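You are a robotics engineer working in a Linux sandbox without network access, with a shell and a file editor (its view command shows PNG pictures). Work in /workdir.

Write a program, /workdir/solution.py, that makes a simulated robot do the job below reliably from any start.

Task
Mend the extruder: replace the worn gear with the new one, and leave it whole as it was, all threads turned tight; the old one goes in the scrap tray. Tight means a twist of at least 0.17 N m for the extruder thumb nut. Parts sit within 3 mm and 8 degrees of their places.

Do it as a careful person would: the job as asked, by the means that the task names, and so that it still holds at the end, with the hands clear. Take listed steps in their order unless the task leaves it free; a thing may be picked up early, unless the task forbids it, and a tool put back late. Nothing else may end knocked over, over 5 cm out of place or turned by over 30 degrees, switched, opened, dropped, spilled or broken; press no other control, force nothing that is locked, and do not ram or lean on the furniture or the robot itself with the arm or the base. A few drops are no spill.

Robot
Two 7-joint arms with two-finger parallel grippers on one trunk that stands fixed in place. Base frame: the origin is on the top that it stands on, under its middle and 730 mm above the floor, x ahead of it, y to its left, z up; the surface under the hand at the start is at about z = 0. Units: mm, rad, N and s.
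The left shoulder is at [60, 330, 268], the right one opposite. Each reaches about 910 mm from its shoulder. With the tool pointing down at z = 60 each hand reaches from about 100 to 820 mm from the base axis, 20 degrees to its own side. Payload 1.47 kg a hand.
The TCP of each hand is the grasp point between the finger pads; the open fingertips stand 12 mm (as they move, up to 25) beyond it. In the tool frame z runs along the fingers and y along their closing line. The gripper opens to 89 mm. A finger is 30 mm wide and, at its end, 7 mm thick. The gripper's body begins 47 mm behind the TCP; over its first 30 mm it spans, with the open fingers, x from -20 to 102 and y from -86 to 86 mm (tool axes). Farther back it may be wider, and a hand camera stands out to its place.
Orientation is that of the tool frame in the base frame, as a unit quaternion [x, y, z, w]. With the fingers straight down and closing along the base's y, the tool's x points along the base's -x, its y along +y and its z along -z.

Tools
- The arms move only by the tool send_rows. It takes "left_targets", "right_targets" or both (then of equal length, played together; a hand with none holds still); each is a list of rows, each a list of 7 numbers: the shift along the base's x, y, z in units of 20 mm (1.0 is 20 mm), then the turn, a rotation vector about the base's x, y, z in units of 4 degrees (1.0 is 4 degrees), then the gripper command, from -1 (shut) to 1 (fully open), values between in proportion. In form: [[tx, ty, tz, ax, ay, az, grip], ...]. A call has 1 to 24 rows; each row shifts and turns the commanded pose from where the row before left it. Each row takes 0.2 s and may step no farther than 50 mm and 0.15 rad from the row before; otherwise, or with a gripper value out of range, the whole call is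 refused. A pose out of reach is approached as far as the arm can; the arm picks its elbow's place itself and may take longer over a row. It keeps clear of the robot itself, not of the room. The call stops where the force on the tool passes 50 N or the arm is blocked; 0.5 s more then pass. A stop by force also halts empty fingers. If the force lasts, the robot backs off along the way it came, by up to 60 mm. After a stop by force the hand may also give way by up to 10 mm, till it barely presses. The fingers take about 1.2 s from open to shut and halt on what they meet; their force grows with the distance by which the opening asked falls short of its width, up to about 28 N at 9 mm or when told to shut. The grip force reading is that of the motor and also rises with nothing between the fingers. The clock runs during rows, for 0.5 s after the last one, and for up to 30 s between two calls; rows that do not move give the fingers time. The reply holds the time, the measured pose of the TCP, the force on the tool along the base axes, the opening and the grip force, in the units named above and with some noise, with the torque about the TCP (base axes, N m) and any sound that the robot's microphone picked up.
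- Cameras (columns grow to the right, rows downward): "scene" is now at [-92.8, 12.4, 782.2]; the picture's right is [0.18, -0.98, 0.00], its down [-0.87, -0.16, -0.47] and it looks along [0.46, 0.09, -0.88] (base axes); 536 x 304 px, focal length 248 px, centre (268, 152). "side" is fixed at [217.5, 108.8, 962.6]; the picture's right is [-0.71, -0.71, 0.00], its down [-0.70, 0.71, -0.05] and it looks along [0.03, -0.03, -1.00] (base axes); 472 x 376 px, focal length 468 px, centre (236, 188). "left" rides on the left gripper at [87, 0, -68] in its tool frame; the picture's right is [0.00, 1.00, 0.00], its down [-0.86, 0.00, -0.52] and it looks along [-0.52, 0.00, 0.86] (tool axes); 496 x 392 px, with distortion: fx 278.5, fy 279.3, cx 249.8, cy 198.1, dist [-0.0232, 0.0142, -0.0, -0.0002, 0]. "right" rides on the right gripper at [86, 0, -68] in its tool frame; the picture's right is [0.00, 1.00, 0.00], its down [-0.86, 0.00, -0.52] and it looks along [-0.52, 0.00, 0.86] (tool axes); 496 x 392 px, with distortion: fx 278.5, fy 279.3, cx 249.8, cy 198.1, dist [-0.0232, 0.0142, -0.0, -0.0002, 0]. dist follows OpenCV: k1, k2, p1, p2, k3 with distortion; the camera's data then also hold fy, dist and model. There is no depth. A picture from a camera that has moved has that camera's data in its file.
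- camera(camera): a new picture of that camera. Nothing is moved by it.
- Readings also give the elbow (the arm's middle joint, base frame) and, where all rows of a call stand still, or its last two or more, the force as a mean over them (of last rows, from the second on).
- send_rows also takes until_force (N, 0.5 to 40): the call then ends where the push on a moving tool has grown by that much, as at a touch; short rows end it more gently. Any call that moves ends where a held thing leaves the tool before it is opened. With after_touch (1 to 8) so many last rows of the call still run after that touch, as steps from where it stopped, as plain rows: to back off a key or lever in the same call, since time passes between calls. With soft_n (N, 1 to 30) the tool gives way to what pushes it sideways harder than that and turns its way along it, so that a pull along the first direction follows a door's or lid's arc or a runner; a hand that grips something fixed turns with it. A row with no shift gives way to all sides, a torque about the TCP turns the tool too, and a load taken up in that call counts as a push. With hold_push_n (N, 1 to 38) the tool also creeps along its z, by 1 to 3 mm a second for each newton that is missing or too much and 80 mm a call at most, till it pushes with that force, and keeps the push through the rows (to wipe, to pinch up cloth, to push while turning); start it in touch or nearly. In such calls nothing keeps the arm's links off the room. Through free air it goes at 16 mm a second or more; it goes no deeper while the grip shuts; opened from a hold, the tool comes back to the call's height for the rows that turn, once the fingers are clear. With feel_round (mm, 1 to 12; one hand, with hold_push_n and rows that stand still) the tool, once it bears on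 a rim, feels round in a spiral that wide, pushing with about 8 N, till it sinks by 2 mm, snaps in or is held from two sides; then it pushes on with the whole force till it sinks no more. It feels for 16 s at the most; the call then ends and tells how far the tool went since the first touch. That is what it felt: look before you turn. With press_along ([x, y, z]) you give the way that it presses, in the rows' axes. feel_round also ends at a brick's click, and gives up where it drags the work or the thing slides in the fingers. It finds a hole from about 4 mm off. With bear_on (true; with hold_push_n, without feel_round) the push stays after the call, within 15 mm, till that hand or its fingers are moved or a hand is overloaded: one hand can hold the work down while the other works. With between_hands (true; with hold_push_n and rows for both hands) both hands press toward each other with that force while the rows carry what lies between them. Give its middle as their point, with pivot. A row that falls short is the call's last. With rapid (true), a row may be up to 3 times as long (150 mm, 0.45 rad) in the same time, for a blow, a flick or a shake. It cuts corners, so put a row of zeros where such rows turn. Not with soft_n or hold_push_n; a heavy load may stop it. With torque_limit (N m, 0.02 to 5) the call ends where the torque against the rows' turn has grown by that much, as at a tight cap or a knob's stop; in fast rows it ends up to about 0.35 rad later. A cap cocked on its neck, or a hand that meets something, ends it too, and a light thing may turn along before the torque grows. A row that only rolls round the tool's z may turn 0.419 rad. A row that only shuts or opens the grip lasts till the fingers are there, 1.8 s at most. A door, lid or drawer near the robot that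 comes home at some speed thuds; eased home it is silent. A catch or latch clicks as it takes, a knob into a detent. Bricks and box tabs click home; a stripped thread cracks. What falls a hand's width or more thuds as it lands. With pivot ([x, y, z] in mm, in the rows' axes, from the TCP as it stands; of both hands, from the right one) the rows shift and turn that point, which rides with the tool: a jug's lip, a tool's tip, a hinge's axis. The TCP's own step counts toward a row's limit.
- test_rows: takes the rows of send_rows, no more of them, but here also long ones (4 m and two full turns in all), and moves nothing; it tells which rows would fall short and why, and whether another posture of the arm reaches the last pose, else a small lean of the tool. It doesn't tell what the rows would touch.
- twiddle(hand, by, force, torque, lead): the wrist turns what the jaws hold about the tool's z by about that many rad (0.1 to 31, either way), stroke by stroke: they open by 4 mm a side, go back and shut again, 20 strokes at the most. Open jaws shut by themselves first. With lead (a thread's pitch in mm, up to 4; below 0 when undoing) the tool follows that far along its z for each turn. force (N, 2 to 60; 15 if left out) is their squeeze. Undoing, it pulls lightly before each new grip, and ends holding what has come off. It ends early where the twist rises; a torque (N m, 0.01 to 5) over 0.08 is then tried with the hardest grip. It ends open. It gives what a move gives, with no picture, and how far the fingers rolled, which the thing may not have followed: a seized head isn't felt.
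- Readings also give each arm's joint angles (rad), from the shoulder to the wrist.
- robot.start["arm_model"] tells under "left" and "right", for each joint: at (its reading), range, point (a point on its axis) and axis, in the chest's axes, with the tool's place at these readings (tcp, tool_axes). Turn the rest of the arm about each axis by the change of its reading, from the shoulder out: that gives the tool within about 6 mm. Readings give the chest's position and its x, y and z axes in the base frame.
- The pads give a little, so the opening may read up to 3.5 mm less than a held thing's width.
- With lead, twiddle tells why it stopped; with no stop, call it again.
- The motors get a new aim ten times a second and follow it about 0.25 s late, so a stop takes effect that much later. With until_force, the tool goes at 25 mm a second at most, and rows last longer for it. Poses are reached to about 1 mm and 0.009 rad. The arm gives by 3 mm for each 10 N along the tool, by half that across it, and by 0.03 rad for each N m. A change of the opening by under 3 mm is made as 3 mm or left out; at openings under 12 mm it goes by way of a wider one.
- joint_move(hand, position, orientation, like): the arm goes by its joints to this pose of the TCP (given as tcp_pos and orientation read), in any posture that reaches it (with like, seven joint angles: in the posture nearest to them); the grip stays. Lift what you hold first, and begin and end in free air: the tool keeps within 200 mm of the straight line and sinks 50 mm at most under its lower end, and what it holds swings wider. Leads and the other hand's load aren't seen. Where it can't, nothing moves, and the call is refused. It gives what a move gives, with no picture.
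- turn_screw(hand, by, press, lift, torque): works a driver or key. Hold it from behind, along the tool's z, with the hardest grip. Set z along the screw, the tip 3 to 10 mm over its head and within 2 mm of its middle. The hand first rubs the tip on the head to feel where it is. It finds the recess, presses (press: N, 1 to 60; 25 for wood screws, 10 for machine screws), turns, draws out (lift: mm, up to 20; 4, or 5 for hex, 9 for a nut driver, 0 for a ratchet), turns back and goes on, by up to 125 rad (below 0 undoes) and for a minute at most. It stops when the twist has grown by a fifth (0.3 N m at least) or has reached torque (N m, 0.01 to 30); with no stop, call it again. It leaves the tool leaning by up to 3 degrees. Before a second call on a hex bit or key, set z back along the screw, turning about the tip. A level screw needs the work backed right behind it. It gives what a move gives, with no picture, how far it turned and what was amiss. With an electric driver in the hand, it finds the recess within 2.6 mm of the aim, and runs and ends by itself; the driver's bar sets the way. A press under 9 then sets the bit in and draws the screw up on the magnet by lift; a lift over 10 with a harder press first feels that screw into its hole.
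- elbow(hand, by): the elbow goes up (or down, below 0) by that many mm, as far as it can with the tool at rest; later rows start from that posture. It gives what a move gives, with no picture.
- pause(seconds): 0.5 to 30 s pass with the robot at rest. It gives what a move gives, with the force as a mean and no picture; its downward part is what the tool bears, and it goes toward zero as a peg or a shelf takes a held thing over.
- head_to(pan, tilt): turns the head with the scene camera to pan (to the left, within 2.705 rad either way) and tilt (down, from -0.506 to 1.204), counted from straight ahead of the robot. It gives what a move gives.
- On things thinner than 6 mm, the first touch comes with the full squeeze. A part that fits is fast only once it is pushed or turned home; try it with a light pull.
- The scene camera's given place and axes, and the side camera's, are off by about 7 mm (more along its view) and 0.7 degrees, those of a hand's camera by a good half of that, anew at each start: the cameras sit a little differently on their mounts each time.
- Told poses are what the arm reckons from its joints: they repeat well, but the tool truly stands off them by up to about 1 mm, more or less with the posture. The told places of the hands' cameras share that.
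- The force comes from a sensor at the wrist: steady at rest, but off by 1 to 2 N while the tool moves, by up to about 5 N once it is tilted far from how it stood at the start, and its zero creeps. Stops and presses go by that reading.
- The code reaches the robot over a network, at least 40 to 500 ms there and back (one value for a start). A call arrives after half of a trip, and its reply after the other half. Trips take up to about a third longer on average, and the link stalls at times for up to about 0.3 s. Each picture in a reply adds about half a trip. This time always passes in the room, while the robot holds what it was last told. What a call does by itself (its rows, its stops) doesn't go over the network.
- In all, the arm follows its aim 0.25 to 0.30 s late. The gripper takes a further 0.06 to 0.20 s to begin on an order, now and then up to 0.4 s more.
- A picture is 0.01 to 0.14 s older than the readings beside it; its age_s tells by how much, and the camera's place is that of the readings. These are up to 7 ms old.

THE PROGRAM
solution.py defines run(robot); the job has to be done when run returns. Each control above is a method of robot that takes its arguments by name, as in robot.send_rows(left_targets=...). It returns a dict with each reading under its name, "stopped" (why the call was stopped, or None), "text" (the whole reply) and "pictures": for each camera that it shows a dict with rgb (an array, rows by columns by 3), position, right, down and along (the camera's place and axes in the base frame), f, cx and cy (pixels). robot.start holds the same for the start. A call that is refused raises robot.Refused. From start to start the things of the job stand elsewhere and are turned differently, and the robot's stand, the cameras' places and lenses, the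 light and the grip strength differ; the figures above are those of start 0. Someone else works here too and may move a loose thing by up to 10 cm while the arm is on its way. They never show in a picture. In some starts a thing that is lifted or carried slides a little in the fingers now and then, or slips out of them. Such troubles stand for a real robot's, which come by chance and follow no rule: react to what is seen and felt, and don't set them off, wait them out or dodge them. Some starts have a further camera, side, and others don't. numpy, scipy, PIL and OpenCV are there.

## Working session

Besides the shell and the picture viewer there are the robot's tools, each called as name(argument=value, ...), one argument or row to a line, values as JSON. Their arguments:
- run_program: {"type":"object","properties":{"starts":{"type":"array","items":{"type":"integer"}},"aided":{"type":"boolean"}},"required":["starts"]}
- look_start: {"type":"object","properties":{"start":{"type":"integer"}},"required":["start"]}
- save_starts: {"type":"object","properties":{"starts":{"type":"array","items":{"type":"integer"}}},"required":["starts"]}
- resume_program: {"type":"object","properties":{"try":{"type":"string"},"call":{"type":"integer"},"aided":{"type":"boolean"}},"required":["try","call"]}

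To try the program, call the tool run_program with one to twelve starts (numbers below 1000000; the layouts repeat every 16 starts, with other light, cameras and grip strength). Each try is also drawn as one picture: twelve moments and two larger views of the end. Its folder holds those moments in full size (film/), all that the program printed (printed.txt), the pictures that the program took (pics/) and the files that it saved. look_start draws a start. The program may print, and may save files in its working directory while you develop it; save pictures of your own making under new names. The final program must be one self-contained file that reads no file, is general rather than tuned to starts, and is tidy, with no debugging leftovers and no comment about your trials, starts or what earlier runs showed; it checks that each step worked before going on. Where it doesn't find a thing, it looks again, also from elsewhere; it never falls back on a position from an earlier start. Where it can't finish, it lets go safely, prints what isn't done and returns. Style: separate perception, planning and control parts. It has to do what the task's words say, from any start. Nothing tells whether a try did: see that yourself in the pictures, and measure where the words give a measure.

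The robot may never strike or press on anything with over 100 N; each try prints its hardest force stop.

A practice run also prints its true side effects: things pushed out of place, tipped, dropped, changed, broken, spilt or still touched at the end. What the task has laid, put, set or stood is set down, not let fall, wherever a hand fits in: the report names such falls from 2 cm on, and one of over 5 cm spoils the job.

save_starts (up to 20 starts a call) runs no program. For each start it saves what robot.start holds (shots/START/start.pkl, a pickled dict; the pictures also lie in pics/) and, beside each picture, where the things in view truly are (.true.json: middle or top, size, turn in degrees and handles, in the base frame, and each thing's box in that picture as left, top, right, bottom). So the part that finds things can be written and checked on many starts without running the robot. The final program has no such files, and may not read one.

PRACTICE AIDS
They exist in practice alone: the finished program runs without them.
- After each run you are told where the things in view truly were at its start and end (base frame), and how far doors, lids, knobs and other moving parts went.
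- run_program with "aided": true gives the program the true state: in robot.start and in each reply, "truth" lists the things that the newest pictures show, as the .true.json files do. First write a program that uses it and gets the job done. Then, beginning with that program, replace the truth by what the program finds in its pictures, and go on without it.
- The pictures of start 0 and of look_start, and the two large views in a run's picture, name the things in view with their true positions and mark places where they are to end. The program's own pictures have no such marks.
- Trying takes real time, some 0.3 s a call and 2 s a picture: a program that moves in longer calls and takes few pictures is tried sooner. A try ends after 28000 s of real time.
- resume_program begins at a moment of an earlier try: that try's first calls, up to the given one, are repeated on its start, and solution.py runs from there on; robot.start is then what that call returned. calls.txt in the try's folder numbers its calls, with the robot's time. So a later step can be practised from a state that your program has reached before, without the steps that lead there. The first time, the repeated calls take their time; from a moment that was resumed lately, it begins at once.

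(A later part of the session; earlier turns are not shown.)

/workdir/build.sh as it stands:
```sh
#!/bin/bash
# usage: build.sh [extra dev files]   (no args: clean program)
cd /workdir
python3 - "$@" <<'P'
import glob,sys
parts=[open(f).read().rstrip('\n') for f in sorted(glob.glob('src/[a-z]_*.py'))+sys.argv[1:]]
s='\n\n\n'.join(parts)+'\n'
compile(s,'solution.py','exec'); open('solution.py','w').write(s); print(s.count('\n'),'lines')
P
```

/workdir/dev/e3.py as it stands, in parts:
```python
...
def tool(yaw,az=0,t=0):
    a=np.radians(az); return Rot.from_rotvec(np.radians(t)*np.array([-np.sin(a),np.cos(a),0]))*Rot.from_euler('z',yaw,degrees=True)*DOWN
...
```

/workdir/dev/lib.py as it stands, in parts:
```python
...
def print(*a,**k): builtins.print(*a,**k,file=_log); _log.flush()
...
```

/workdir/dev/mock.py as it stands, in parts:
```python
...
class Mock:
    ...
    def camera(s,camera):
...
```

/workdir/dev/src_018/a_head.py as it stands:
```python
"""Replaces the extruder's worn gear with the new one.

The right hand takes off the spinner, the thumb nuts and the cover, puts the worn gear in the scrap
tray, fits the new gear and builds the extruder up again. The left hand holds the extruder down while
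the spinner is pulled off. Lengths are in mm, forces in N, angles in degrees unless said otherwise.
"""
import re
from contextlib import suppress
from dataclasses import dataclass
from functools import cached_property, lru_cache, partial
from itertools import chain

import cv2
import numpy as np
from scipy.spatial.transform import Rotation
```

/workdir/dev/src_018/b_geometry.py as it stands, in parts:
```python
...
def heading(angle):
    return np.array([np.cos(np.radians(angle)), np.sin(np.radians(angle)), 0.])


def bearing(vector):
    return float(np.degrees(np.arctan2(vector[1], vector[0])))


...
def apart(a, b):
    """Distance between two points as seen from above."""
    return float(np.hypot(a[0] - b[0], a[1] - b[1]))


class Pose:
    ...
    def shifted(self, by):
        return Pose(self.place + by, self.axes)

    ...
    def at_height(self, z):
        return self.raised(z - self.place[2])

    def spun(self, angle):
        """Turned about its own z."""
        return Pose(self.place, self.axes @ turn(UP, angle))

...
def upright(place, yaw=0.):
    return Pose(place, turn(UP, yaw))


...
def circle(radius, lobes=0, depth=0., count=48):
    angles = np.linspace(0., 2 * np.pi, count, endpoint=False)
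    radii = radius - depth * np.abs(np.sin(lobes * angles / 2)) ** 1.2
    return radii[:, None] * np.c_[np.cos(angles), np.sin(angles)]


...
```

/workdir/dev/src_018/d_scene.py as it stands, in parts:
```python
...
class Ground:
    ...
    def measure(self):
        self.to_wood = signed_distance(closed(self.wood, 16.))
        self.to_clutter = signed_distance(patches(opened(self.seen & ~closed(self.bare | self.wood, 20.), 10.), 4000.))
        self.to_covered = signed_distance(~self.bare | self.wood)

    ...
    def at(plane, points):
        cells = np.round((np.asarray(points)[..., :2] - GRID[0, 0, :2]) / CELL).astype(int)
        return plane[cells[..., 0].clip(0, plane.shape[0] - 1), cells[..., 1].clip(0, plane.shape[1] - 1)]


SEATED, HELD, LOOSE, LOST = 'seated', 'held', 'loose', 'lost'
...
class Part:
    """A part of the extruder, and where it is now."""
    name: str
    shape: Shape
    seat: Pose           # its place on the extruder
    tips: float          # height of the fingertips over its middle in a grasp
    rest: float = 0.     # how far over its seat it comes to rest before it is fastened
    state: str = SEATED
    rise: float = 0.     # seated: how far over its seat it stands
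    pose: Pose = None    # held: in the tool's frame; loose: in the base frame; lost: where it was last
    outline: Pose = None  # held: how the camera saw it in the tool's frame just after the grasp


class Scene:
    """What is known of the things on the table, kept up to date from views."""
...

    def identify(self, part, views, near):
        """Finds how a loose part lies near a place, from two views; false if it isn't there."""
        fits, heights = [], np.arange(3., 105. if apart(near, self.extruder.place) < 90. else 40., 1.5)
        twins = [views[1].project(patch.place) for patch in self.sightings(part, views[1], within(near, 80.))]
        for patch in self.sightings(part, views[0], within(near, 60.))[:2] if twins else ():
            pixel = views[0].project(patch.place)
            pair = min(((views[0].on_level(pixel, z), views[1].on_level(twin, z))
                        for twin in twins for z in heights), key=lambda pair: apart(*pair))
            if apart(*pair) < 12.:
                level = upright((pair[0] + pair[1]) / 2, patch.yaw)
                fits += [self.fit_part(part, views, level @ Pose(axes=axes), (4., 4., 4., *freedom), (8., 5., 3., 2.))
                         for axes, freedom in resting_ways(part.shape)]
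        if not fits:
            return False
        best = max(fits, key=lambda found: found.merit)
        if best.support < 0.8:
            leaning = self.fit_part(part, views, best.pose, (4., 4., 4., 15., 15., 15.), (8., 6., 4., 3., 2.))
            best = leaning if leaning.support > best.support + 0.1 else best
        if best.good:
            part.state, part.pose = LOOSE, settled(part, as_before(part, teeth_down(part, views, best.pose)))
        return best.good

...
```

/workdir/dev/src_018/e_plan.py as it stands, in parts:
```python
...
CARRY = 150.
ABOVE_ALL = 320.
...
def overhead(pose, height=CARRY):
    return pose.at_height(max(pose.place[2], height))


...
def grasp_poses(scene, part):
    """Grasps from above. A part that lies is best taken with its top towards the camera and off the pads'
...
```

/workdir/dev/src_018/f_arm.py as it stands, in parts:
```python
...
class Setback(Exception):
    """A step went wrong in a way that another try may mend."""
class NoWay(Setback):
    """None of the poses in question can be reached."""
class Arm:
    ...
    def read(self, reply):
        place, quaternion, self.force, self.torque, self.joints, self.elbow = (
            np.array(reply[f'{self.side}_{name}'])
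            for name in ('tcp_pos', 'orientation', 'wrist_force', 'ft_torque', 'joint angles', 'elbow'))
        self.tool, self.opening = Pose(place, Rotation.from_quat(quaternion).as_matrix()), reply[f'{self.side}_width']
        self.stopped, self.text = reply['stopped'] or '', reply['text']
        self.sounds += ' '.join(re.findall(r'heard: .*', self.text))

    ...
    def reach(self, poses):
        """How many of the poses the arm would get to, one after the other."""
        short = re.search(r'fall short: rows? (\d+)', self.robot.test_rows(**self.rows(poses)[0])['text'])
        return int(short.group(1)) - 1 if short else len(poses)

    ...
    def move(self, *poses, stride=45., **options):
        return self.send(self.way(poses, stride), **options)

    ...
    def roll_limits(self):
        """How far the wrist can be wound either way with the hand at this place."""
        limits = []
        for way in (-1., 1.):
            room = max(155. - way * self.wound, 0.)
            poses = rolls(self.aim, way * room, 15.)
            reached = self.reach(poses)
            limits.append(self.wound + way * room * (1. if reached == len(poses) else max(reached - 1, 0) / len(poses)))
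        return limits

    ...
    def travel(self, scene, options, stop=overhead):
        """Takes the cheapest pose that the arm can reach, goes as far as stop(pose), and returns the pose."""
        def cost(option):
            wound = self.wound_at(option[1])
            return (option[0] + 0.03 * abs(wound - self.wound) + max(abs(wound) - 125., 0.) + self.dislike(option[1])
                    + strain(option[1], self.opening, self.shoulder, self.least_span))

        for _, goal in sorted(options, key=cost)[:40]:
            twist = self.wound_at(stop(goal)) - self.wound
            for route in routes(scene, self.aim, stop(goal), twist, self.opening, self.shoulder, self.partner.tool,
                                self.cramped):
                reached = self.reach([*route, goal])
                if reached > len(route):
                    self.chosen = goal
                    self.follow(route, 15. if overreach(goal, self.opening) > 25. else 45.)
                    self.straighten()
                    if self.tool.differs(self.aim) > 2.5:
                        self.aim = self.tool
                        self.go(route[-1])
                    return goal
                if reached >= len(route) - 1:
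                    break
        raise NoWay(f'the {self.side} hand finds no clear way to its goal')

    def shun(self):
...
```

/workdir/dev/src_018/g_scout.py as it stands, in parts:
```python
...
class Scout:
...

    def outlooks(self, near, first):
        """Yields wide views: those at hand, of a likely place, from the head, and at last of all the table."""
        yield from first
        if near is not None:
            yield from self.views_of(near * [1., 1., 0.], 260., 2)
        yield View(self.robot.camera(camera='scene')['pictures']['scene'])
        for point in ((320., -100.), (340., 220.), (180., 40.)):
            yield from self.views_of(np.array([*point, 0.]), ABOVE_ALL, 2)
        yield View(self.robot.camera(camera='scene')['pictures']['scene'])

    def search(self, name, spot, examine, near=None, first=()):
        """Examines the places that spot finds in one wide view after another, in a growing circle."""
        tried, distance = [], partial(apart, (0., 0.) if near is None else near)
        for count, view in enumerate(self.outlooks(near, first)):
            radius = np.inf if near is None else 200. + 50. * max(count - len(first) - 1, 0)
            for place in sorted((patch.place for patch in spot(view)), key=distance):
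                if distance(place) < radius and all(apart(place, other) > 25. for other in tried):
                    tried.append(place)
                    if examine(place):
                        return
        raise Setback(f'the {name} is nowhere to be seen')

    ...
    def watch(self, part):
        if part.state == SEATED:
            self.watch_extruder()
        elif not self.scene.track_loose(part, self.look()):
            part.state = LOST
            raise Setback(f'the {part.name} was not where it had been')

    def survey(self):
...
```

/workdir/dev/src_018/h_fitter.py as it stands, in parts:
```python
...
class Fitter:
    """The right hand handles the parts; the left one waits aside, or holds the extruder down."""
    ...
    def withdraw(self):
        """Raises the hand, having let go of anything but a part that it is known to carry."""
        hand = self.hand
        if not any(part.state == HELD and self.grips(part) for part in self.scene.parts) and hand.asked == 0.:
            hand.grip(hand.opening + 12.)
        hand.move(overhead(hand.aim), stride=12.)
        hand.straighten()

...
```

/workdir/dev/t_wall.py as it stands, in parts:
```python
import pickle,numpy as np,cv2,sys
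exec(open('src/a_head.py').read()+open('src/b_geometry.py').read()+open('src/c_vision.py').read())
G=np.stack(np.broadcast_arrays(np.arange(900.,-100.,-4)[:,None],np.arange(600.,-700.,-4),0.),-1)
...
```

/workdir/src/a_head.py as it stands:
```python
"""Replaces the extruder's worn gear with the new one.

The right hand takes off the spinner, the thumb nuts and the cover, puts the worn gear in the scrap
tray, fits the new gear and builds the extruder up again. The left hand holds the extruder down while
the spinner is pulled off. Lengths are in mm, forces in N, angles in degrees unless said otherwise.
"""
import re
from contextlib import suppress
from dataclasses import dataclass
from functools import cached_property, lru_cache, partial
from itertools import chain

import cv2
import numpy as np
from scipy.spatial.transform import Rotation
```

```bash
cd /workdir; python3 - <<'E'
def sub(f,a,b):
    s=open(f).read(); assert s.count(a)==1,(f,a); open(f,'w').write(s.replace(a,b))
sub('src/a_head.py','from dataclasses import dataclass\n','from dataclasses import dataclass, field\n')
sub('src/d_scene.py',"""just after the grasp

""","""just after the grasp
    misses: list = field(default_factory=list)  # places where a close look didn't find it

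""")
sub('src/d_scene.py',"""    def identify(self, part, views, near):""",'''    def doubt(self, part, place):
        """How much farther off a sighting counts for lying by clutter, or where the part was missed before."""
        misses = sum(apart(place, other) < 30. for other in part.misses)
        return min(5. * max(50. - self.ground.at(self.ground.to_clutter, place), 0.) + 150. * misses, 440.)

    def identify(self, part, views, near):''')
sub('src/g_scout.py','''    def search(self, name, spot, examine, near=None, first=()):
        """Examines the places that spot finds in one wide view after another, in a growing circle."""
        tried, distance = [], partial(apart, (0., 0.) if near is None else near)
        for''','''    def search(self, name, spot, examine, near=None, first=(), doubt=lambda place: 0.):
        """Examines the places that spot finds in one wide view after another, in a growing circle."""
        def distance(place):
            return apart(place, (0., 0.) if near is None else near) + doubt(place)

        tried = []
        for''')
sub('src/g_scout.py','''                    near, first)

    def examine''','''                    near, first, partial(scene.doubt, part))

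    def examine''')
sub('src/g_scout.py','''            part.state = LOST
            raise Setback(f'the {part.name} was not where''','''            part.state = LOST
            part.misses.append(part.pose.place)
            raise Setback(f'the {part.name} was not where''')
sub('src/f_arm.py','''        """How far the wrist can be wound either way with the hand at this place."""''','''        """How far the wrist can be wound either way, so that the hand can stay at this place and rise from it."""''')
sub('src/f_arm.py','''            reached = self.reach(poses)
''','''            reached = min(self.reach(poses), self.reach([overhead(pose) for pose in (self.aim, *poses)]) - 1)
''')
sub('src/f_arm.py','''        raise NoWay(f'the {self.side} hand finds no clear way to its goal')
''','''        self.make_room()
        raise NoWay(f'the {self.side} hand finds no clear way to its goal')

    def make_room(self):
        """If the hand is clear of the work but can't rise freely, moves it away from the other arm."""
        if self.tool.place[2] > CARRY - 18. and not self.reach([overhead(self.aim, ABOVE_ALL)]):
            away = heading(bearing(self.tool.place - self.partner.shoulder))
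            self.move(overhead(self.aim.shifted(70. * away)), stride=12., until_force=5.)
''')
E
cat > dev/probe.py <<'E'
# ---- dev only ----
np.set_printoptions(suppress=True, precision=1, linewidth=220)
def run(robot):
    f = Fitter(robot); hand = f.hand
    f.scene.extruder = upright((172., 90., 0.), -38.); f.scene.spinner.state = LOOSE; f.scene.spinner.pose = upright((300., 150., 7.5))
    f.scene.ground.bare[:] = True; f.scene.ground.seen[:] = True; f.scene.ground.measure()
    here = hand.aim
    hand.move(hand.aim.spun(40.)); print('rolled', hand.wound)
    hand.move(hand.aim.at_height(135.)); print('limits', hand.roll_limits())
    hand.move(here); print('back', hand.tool.place, hand.wound)
    f.withdraw(); print('withdraw', hand.tool.place, repr(hand.stopped), hand.text.split('\n')[-1][:200])
    opts = grasp_poses(f.scene, f.scene.spinner)[:3]
    for k in range(2):
        try: hand.travel(f.scene, opts); print('arrived', hand.tool.place)
        except NoWay as e: print(e, hand.tool.place)
E
./build.sh dev/probe.py
```

```text
1884 lines
```

resume_program(
  try="018_start59",
  call=431,
)

```text
start 59: the program crashed; ended at 754 s after 0 calls; force stops 0; side effects: none; picture: runs/020_start59/film.png
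truly, at the start (base frame, mm): extruder motor middle [172.0, 90.0, 50.0], turned -38.0 degrees; new gear middle [431.0, -110.0, 10.0], turned -52.0 degrees; extruder cover middle [172.0, 90.0, 84.0], turned -38.0 degrees; extruder thumb nut middle [143.0, 112.0, 94.0], turned -38.0 degrees; extruder thumb nut middle [200.0, 68.0, 94.0], turned -38.0 degrees; shaft spinner middle [172.0, 90.0, 98.0], turned -38.0 degrees; worn gear middle [172.0, 90.0, 68.0], turned -38.0 degrees; scrap top [265.0, -74.0, 13.0], turned 159.0 degrees; extruder leaflet middle [607.0, 110.0, 133.0], turned -93.0 degrees; fixings kit board middle [312.0, 333.0, 10.0], turned -98.0 degrees; spares kit board middle [318.0, -123.0, 9.0], turned -90.0 degrees; scrap tray middle [265.0, -74.0, 20.0], turned 159.0 degrees; orange cloth middle [299.0, 609.0, 13.0], its own corners [[205.0, 715.0, 1.0], [213.0, 515.0, 1.0], [399.0, 520.0, 1.0], [372.0, 700.0, 8.0]], 40% lying open; teal t-shirt middle [317.0, -378.0, 42.0], its own corners (two of the hem, then the upper outer ends) [[222.0, -388.0, 2.0], [338.0, -365.0, 1.0], [222.0, -452.0, 10.0], [240.0, -314.0, 3.0]], the middle of its top edge [401.0, -430.0, 10.0], 11% lying open
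truly, at the end (base frame, mm): extruder motor middle [172.0, 90.0, 50.0], turned -38.0 degrees; new gear middle [172.0, 90.0, 68.0], turned 14.0 degrees; extruder cover middle [173.0, 90.0, 84.0], turned -38.0 degrees; extruder thumb nut middle [144.0, 112.0, 94.0], turned 93.0 degrees; extruder thumb nut middle [201.0, 68.0, 94.0], turned 92.0 degrees; shaft spinner middle [300.0, 150.0, 8.0], turned -59.0 degrees; worn gear middle [265.0, -77.0, 23.0], turned -89.0 degrees; scrap top [265.0, -74.0, 13.0], turned 159.0 degrees; scrap tray middle [265.0, -74.0, 20.0], turned 159.0 degrees; fixings kit board middle [312.0, 333.0, 10.0], turned -98.0 degrees; orange cloth middle [299.0, 609.0, 13.0], its own corners [[205.0, 715.0, 1.0], [213.0, 515.0, 1.0], [399.0, 520.0, 1.0], [372.0, 700.0, 8.0]], 40% lying open; spares kit board middle [318.0, -123.0, 9.0], turned -90.0 degrees
Traceback (most recent call last):
  File "solution.py", line 1873, in run
    f = Fitter(robot); hand = f.hand
  File "solution.py", line 1498, in __init__
    self.scout = Scout(robot, self.scene, self.hand)
                 ~~~~~^^^^^^^^^^^^^^^^^^^^^^^^^^^^^^
  File "solution.py", line 1336, in __init__
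    self.to_tool = told_pose(robot.start['pictures'][hand.side]).inner(hand.tool.place)
                             ~~~~~~~~~~~~~~~~~~~~~~~^^^^^^^^^^^
KeyError: 'right'
```

```bash
cd /workdir; python3 - <<'E'
s=open('dev/probe.py').read()
s=s.replace("    f = Fitter(robot);","    robot.start['pictures'] = robot.camera(camera='right')['pictures']\n    f = Fitter(robot);")
open('dev/probe.py','w').write(s)
E
./build.sh dev/probe.py
```

```text
1885 lines
```

resume_program(
  try="018_start59",
  call=431,
)

```text
start 59: the program ran to its end; ended at 777 s after 31 calls; force stops 0; side effects: none; picture: runs/021_start59/film.png
truly, at the start (base frame, mm): extruder motor middle [172.0, 90.0, 50.0], turned -38.0 degrees; new gear middle [431.0, -110.0, 10.0], turned -52.0 degrees; extruder cover middle [172.0, 90.0, 84.0], turned -38.0 degrees; extruder thumb nut middle [143.0, 112.0, 94.0], turned -38.0 degrees; extruder thumb nut middle [200.0, 68.0, 94.0], turned -38.0 degrees; shaft spinner middle [172.0, 90.0, 98.0], turned -38.0 degrees; worn gear middle [172.0, 90.0, 68.0], turned -38.0 degrees; scrap top [265.0, -74.0, 13.0], turned 159.0 degrees; extruder leaflet middle [607.0, 110.0, 133.0], turned -93.0 degrees; fixings kit board middle [312.0, 333.0, 10.0], turned -98.0 degrees; spares kit board middle [318.0, -123.0, 9.0], turned -90.0 degrees; scrap tray middle [265.0, -74.0, 20.0], turned 159.0 degrees; orange cloth middle [299.0, 609.0, 13.0], its own corners [[205.0, 715.0, 1.0], [213.0, 515.0, 1.0], [399.0, 520.0, 1.0], [372.0, 700.0, 8.0]], 40% lying open; teal t-shirt middle [317.0, -378.0, 42.0], its own corners (two of the hem, then the upper outer ends) [[222.0, -388.0, 2.0], [338.0, -365.0, 1.0], [222.0, -452.0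, 10.0], [240.0, -314.0, 3.0]], the middle of its top edge [401.0, -430.0, 10.0], 11% lying open
truly, at the end (base frame, mm): extruder motor middle [172.0, 90.0, 50.0], turned -38.0 degrees; new gear middle [172.0, 90.0, 68.0], turned 14.0 degrees; extruder cover middle [173.0, 90.0, 84.0], turned -38.0 degrees; extruder thumb nut middle [144.0, 112.0, 94.0], turned 93.0 degrees; extruder thumb nut middle [201.0, 68.0, 94.0], turned 92.0 degrees; shaft spinner middle [300.0, 150.0, 8.0], turned -59.0 degrees; worn gear middle [265.0, -77.0, 23.0], turned -89.0 degrees; scrap top [265.0, -74.0, 13.0], turned 159.0 degrees; fixings kit board middle [312.0, 333.0, 10.0], turned -98.0 degrees; scrap tray middle [265.0, -74.0, 20.0], turned 159.0 degrees; extruder leaflet middle [607.0, 110.0, 133.0], turned -93.0 degrees; spares kit board middle [318.0, -123.0, 9.0], turned -90.0 degrees; orange cloth middle [299.0, 609.0, 13.0], its own corners [[205.0, 715.0, 1.0], [213.0, 515.0, 1.0], [399.0, 520.0, 1.0], [372.0, 700.0, 8.0]], 40% lying open
rolled 1.088619810748564
limits [np.float64(-155.0), np.float64(0.5729577951308232)]
back [144.  111.5 143.6] 41.424848587958515
withdraw [143.9 111.7 142.4] '' head pan, tilt: [0.049, 1.147]
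the right hand finds no clear way to its goal [168.3  46.4 150.5]
arrived [300.4 149.9 150.1]
```

```bash
cd /workdir; ./build.sh dev/wrap.py; (time timeout 500 python3 dev/mock.py lying=1 pull=20) 2>&1 | tail -12; ./build.sh; awk 'length>120' solution.py | head; rm -rf dev/src_022; cp -r src dev/src_022
```

```text
1955 lines
482 The thumb nut 1 is tight at 0.24 N m.
571 The thumb nut 2 is tight at 0.24 N m.
678 Setback: the thumb nut 2 stood too high.
775 The thumb nut 2 is tight at 0.24 N m.
804 The extruder is mended.
cpu 22 calls 614 pics 84
[('spinner', 'seated', 0), ('thumb nut 1', 'seated', np.float64(-0.01)), ('thumb nut 2', 'seated', np.float64(-0.01)), ('cover', 'seated', 0.0), ('worn gear', 'loose', 0.0), ('new gear', 'seated', 0.0)] 804.5000000000324

real	0m23.865s
user	0m22.780s
sys	0m0.388s
1867 lines
```

```bash
cd /workdir; grep -n "rise" dev/mock.py | head -12; f=$(ls -t log.txt /tmp/*/log.txt /tmp/log.txt dev/log.txt 2>/dev/null | head -1); echo $f; grep -n -B14 -A3 "stood too high" $f | cut -c1-170
```

```text
44:        if not drop and apart(p.place,c.extruder.outer(q.seat.place))<3: q.state,q.rise=SEATED,q.rest; return
70:                    q.rise=min(q.rise+a[2]/360,6); s.T=max(-q.rise*360*.065,0)
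71:                    if s.T>k.get('torque_limit',9): q.rise=-.002; stop='the torque grew'; break
72:                need=99 if q.shape is NUT and q.rise<6 else s.stuck*s.fast if q is c.spinner else 0
73:                s.F[2]=-3.3*(up-q.rise)
76:                    if q is c.spinner and s.F[2]>22: q.rise=0; s.fast=True; text='heard: snap\n'
77:                    s.t[h]=t.raised(q.rise-up); s.F[2]=0; stop='touch'; break
84:                    if on: q.state,q.rise=SEATED,q.rest
89:m=Mock(); run(m); builtins.print([(p.name,p.state,round(p.rise,2)) for p in m.sc.parts],m.time)
/tmp/mock/log.txt
673- 508  664.6 > r 1 [0. 0. 0.6] r0  = [279.1 165.6 125.9] y-129 l0.0 q16 F [ 0. 0. -6.3] T0.00 w25.0 
674- 509  665.7 > r 2 [ 0. 0. -2.3] r0  = [279.1 165.6 123.6] y-129 l0.0 q16 F [0. 0. 1.3] T0.00 w25.0 
675- 510  668.0 > r 8 [0. 0. 0.] r171  = [279.1 165.6 123.6] y42 l0.0 q-155 F [0. 0. 1.6] T0.00 w25.0 
676- 511  668.9 > r 1 [0. 0. 0.] r0  = [279.1 165.6 123.6] y42 l0.0 q-155 F [0. 0. 0.] T0.00 w34.0 
677- 512  672.4 > r 14 [0. 0. 0.] r-310  = [279.1 165.6 123.6] y-268 l0.0 q155 F [0. 0. 0.] T0.00 w34.0 
678- 513  673.3 > r 1 [0. 0. 0.] r0  = [279.1 165.6 123.6] y-268 l0.0 q155 F [ 0. 0. -0.] T0.00 w25.0 
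679- 514  674.6 > r 3 [0. 0. 0.] r69  = [279.1 165.6 123.6] y-199 l0.0 q86 F [ 0. 0. -0.] T0.00 w25.0 
680- 515  675.5 > r 1 [0. 0. 1.1] r0  = [279.1 165.6 124.7] y-199 l0.0 q86 F [0. 0. 0.] T0.00 w25.0 
681- 516  676.4 > r 1 [0. 0. 1.1] r0  = [279.1 165.6 125.8] y-199 l0.0 q86 F [0. 0. 0.] T0.00 w25.0 
682- 517  677.3 > r 1 [0. 0. 1.1] r0  = [279.1 165.6 126.9] y-199 l0.0 q86 F [0. 0. 0.] T0.00 w25.0 
683- 518  677.3 look 68
684- 518  677.3 level thumb nut 2 1.00/79 [ 3.2 -0.3 -23. ] y178.6 t0.1
685- 518  677.3 outline thumb nut 2 1.00/79 [ 3.3 -0.3 -22.9] y178.3 t0.6 change [-0.1 0. 0.1] y-0.3 t0.6 
686- 519  678.4 > r 2 [ 0. 0. 23.1] r0  = [279.1 165.6 150. ] y-199 l0.0 q86 F [0. 0. 0.] T0.00 w25.0 
687: 519  678.4 ## Setback: the thumb nut 2 stood too high.
688- 521  680.1 > r 5 [128.3 -53.8 0. ] r-11  = [407.4 111.8 150. ] y-210 l0.0 q83 F [0. 0. 0.] T0.00 w25.0 
689- 521  680.1 travel r [407.4 111.8 29.5] y-210 l0 cost 12 +0 of 72 q [0. 0. 0.] sw 0
690- 522  681.6 > r 4 [ 0. 0. -98.5] r-0  = [407.4 111.8 51.5] y-210 l0.0 q83 F [0. 0. 0.] T0.00 w25.0 
```

```bash
cd /workdir; grep -n "rise thumb nut 2\|tight at" /tmp/mock/log.txt | cut -c1-170; n=$(grep -n "rise thumb nut 2" /tmp/mock/log.txt | head -1 | cut -d: -f1); sed -n "$((n-8)),$((n+6))p" /tmp/mock/log.txt | cut -c1-170; sed -n 1,42p dev/mock.py | cut -c1-200
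```

```text
524: 380  481.6 ## The thumb nut 1 is tight at 0.24 N m.
600: 440  571.4 ## The thumb nut 2 is tight at 0.24 N m.
605: 443  573.6 rise thumb nut 2 3.1 1.00/84 
767: 583  774.5 ## The thumb nut 2 is tight at 0.24 N m.
772: 586  776.7 rise thumb nut 2 0.5 0.96/84 
 438  569.6 > r 1 [0. 0. 0.] r-1  = [279. 165.2 116.1] y-84 l0.0 q-29 F [ 0. 0. -0.1] T0.11 w25.0 
 439  570.5 > r 1 [0. 0. 0.] r-1  = [279. 165.2 116.1] y-85 l0.0 q-28 F [ 0. 0. -0.2] T0.18 w25.0 
 440  571.4 > r 1 [0. 0. 0.] r-1  = [279. 165.2 116.1] y-86 l0.0 q-27 F [ 0. 0. -0.2] T0.24 w25.0 
 440  571.4 ## The thumb nut 2 is tight at 0.24 N m.
 441  572.3 > r 1 [0. 0. 0.] r0  = [279. 165.2 116.1] y-86 l0.0 q-27 F [0. 0. 0.] T0.00 w37.0 
 442  573.6 > r 3 [ 0. 0. 33.9] r0  = [279. 165.2 150. ] y-86 l0.0 q-27 F [0. 0. 0.] T0.00 w37.0 
 443  573.6 look 65
 443  573.6 ext True 0.80/168 [278.8 129.5 0. ] y-90.1 t0.1 
 443  573.6 rise thumb nut 2 3.1 1.00/84 
 443  573.6 * grasp thumb nut 2 seated rise 3.08 
 444  574.5 > r 1 [0. 0. 0.] r0  = [279. 165.2 150. ] y-86 l0.0 q-27 F [0. 0. 0.] T0.00 w37.0 
 446  575.6 > r 2 [0. 0.3 0. ] r-4  = [279. 165.5 150. ] y-90 l0.0 q-23 F [0. 0. 0.] T0.00 w37.0 
 446  575.6 travel r [279. 165.5 120.6] y-90 l0 cost 0 +0 of 12 q [0. 0. 0.] sw 0
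 447  575.6 look 66
 447  575.6 ext True 0.81/171 [279.1 129.5 0. ] y-89.7 t0.1 
import sys,os,pickle,builtins
os.makedirs('/tmp/mock',exist_ok=True); os.chdir('/tmp/mock')
exec(compile(open('/workdir/solution.py').read(),'solution.py','exec'))
OPT=dict(a.split('=') for a in sys.argv[1:]); ST=pickle.load(open('/workdir/shots/0/start.pkl','rb'))
COL=dict(green=(40,150,60),orange=(230,110,25),white=(235,235,235),brass=(190,150,50),dark=(45,42,40),red=(150,22,18),blue=(25,70,150))
class Refused(Exception): pass
class Mock:
    Refused=Refused
    def __init__(s):
        s.sc=Scene(); c=s.sc; c.extruder=upright(eval(OPT.get('ext','(279,127,0)')),float(OPT.get('psi',-90))); c.tray=upright((402,-144,20),-90)
        c.new.state,c.new.pose=LOOSE,upright((335,-52,19))
        if 'lying' in OPT: c.new.pose=Pose((335,-2.5,9),turn(UP,90)@turn((0,1,0),90))
        s.t={h:Pose(ST[h+'_tcp_pos'],Rotation.from_quat(ST[h+'_orientation']).as_matrix()) for h in('left','right')}
        s.w=dict(left=89.,right=89.); s.q={h:ST[h+'_joint angles'][-1] for h in s.t}; s.held=None; s.time=0; s.F=np.zeros(3); s.T=0; s.stuck=float(OPT.get('pull',9)); s.fast=True; s.lifts=0
        p=ST['pictures']['right']; s.mount=s.t['right'].inverse()@Pose(p['position'],np.array([p[k] for k in('right','down','along')]).T)
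        s.start=dict(ST); s.start['pictures']=dict(scene=s.camera('scene')['pictures']['scene'],right=p)
    def camera(s,camera):
        p=dict(ST['pictures'][camera]); c=s.sc; tool=s.t['right']
        if camera=='right':
            m=tool@s.mount; p.update(position=m.place,right=m.axes[:,0],down=m.axes[:,1],along=m.axes[:,2])
        v=View(p); H,W=p['rgb'].shape[:2]; im=np.full((H*2,W*2,3),150,np.uint8); faces=[]
        def add(pc,pose,col,layer):
            o=pc.outline; n=len(o); lo,hi=pose.outer(np.c_[o,np.full(n,pc.bottom)]),pose.outer(np.c_[o,np.full(n,pc.top)])
            if v.camera.inner(np.r_[lo,hi])[:,2].min()>8: faces.append((layer,-np.linalg.norm(pose.outer(pc.middle)-v.camera.place),lo,hi,col))
        add(Prism(rectangle(170,220),0,9),upright((318,-123,0)),(205,175,135),0); add(TRAY.body,c.tray,COL['red'],1); add(FOOT,c.extruder,(15,45,100),2); add(BASE,c.extruder,COL['blue'],3)
        for i,pc in enumerate(EXTRUDER[1:]): add(pc,c.extruder,COL.get(pc.colour,(170,170,175) if i>5 else (25,25,25)),5 if i==0 else 4 if i<3 else 6)
        for q in c.parts:
            pose=c.pose_of(q,tool); L=7 if q in(c.new,c.worn) else 8 if q is c.cover else 9; L+=5*(q.state==HELD)
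            for pc in q.shape.pieces:
                if isinstance(pc,Prism): add(pc,pose,COL[pc.colour],L)
                elif (pose.inner(v.camera.place)[2]-pc.z)*pc.side>0: add(pc.ring,pose,(10,10,10),L+.5)
        if camera=='right':
            for pc in finger_pieces(round(s.w['right'])): add(pc,tool,(50,50,52),20)
        for _,_,lo,hi,col in sorted(faces,key=lambda f:f[:2]):
            a,b=[np.int32((v.project(x)*2+.5).clip(-9e3,9e3)*16) for x in(lo,hi)]
            for poly in [a,b]+[np.array([a[i-1],a[i],b[i],b[i-1]]) for i in range(len(a))]: cv2.fillPoly(im,[poly],col,cv2.LINE_8,4)
        p['rgb']=cv2.resize(im,(W,H),interpolation=cv2.INTER_AREA); return dict(pictures={camera:p},text='')
    def test_rows(s,**k): return dict(text='every row is in reach')
    def floor(s,p): return 13 if abs(s.sc.tray.inner(p)[:2]).max()<40 else 9 if abs(p[0]-318)<85 and abs(p[1]+123)<110 else 0
    def release(s,drop=False):
        q,c=s.held,s.sc; s.held=None
        if q.state!=HELD: return
```

```bash
cd /workdir; cat runs/01[2-7]*/log.txt | grep -E " rise (thumb|cover|new|spinner)" | python3 -c "
import sys,re,collections,numpy as np
d=collections.defaultdict(list)
for l in sys.stdin:
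    m=re.search(r' rise (.*?) (-?[\d.]+|None) [\d.]+/',l)
    if m and m.group(2)!='None': d[m.group(1)].append(float(m.group(2)))
for k,v in d.items(): print(k,len(v),np.percentile(v,[0,50,90,100]).round(1))
"; cmp solution.py <(cat solution.py); grep -c "dev only" solution.py
```

```text
new gear 28 [-1.2 -0.4  0.2  0.3]
cover 28 [-2.5 -0.5 -0.1  0.4]
thumb nut 1 27 [-0.6 -0.2  0.3  0.4]
thumb nut 2 27 [-0.8 -0.2  0.2  0.4]
spinner 27 [-0.3 -0.1  0.1  0.4]
0
```

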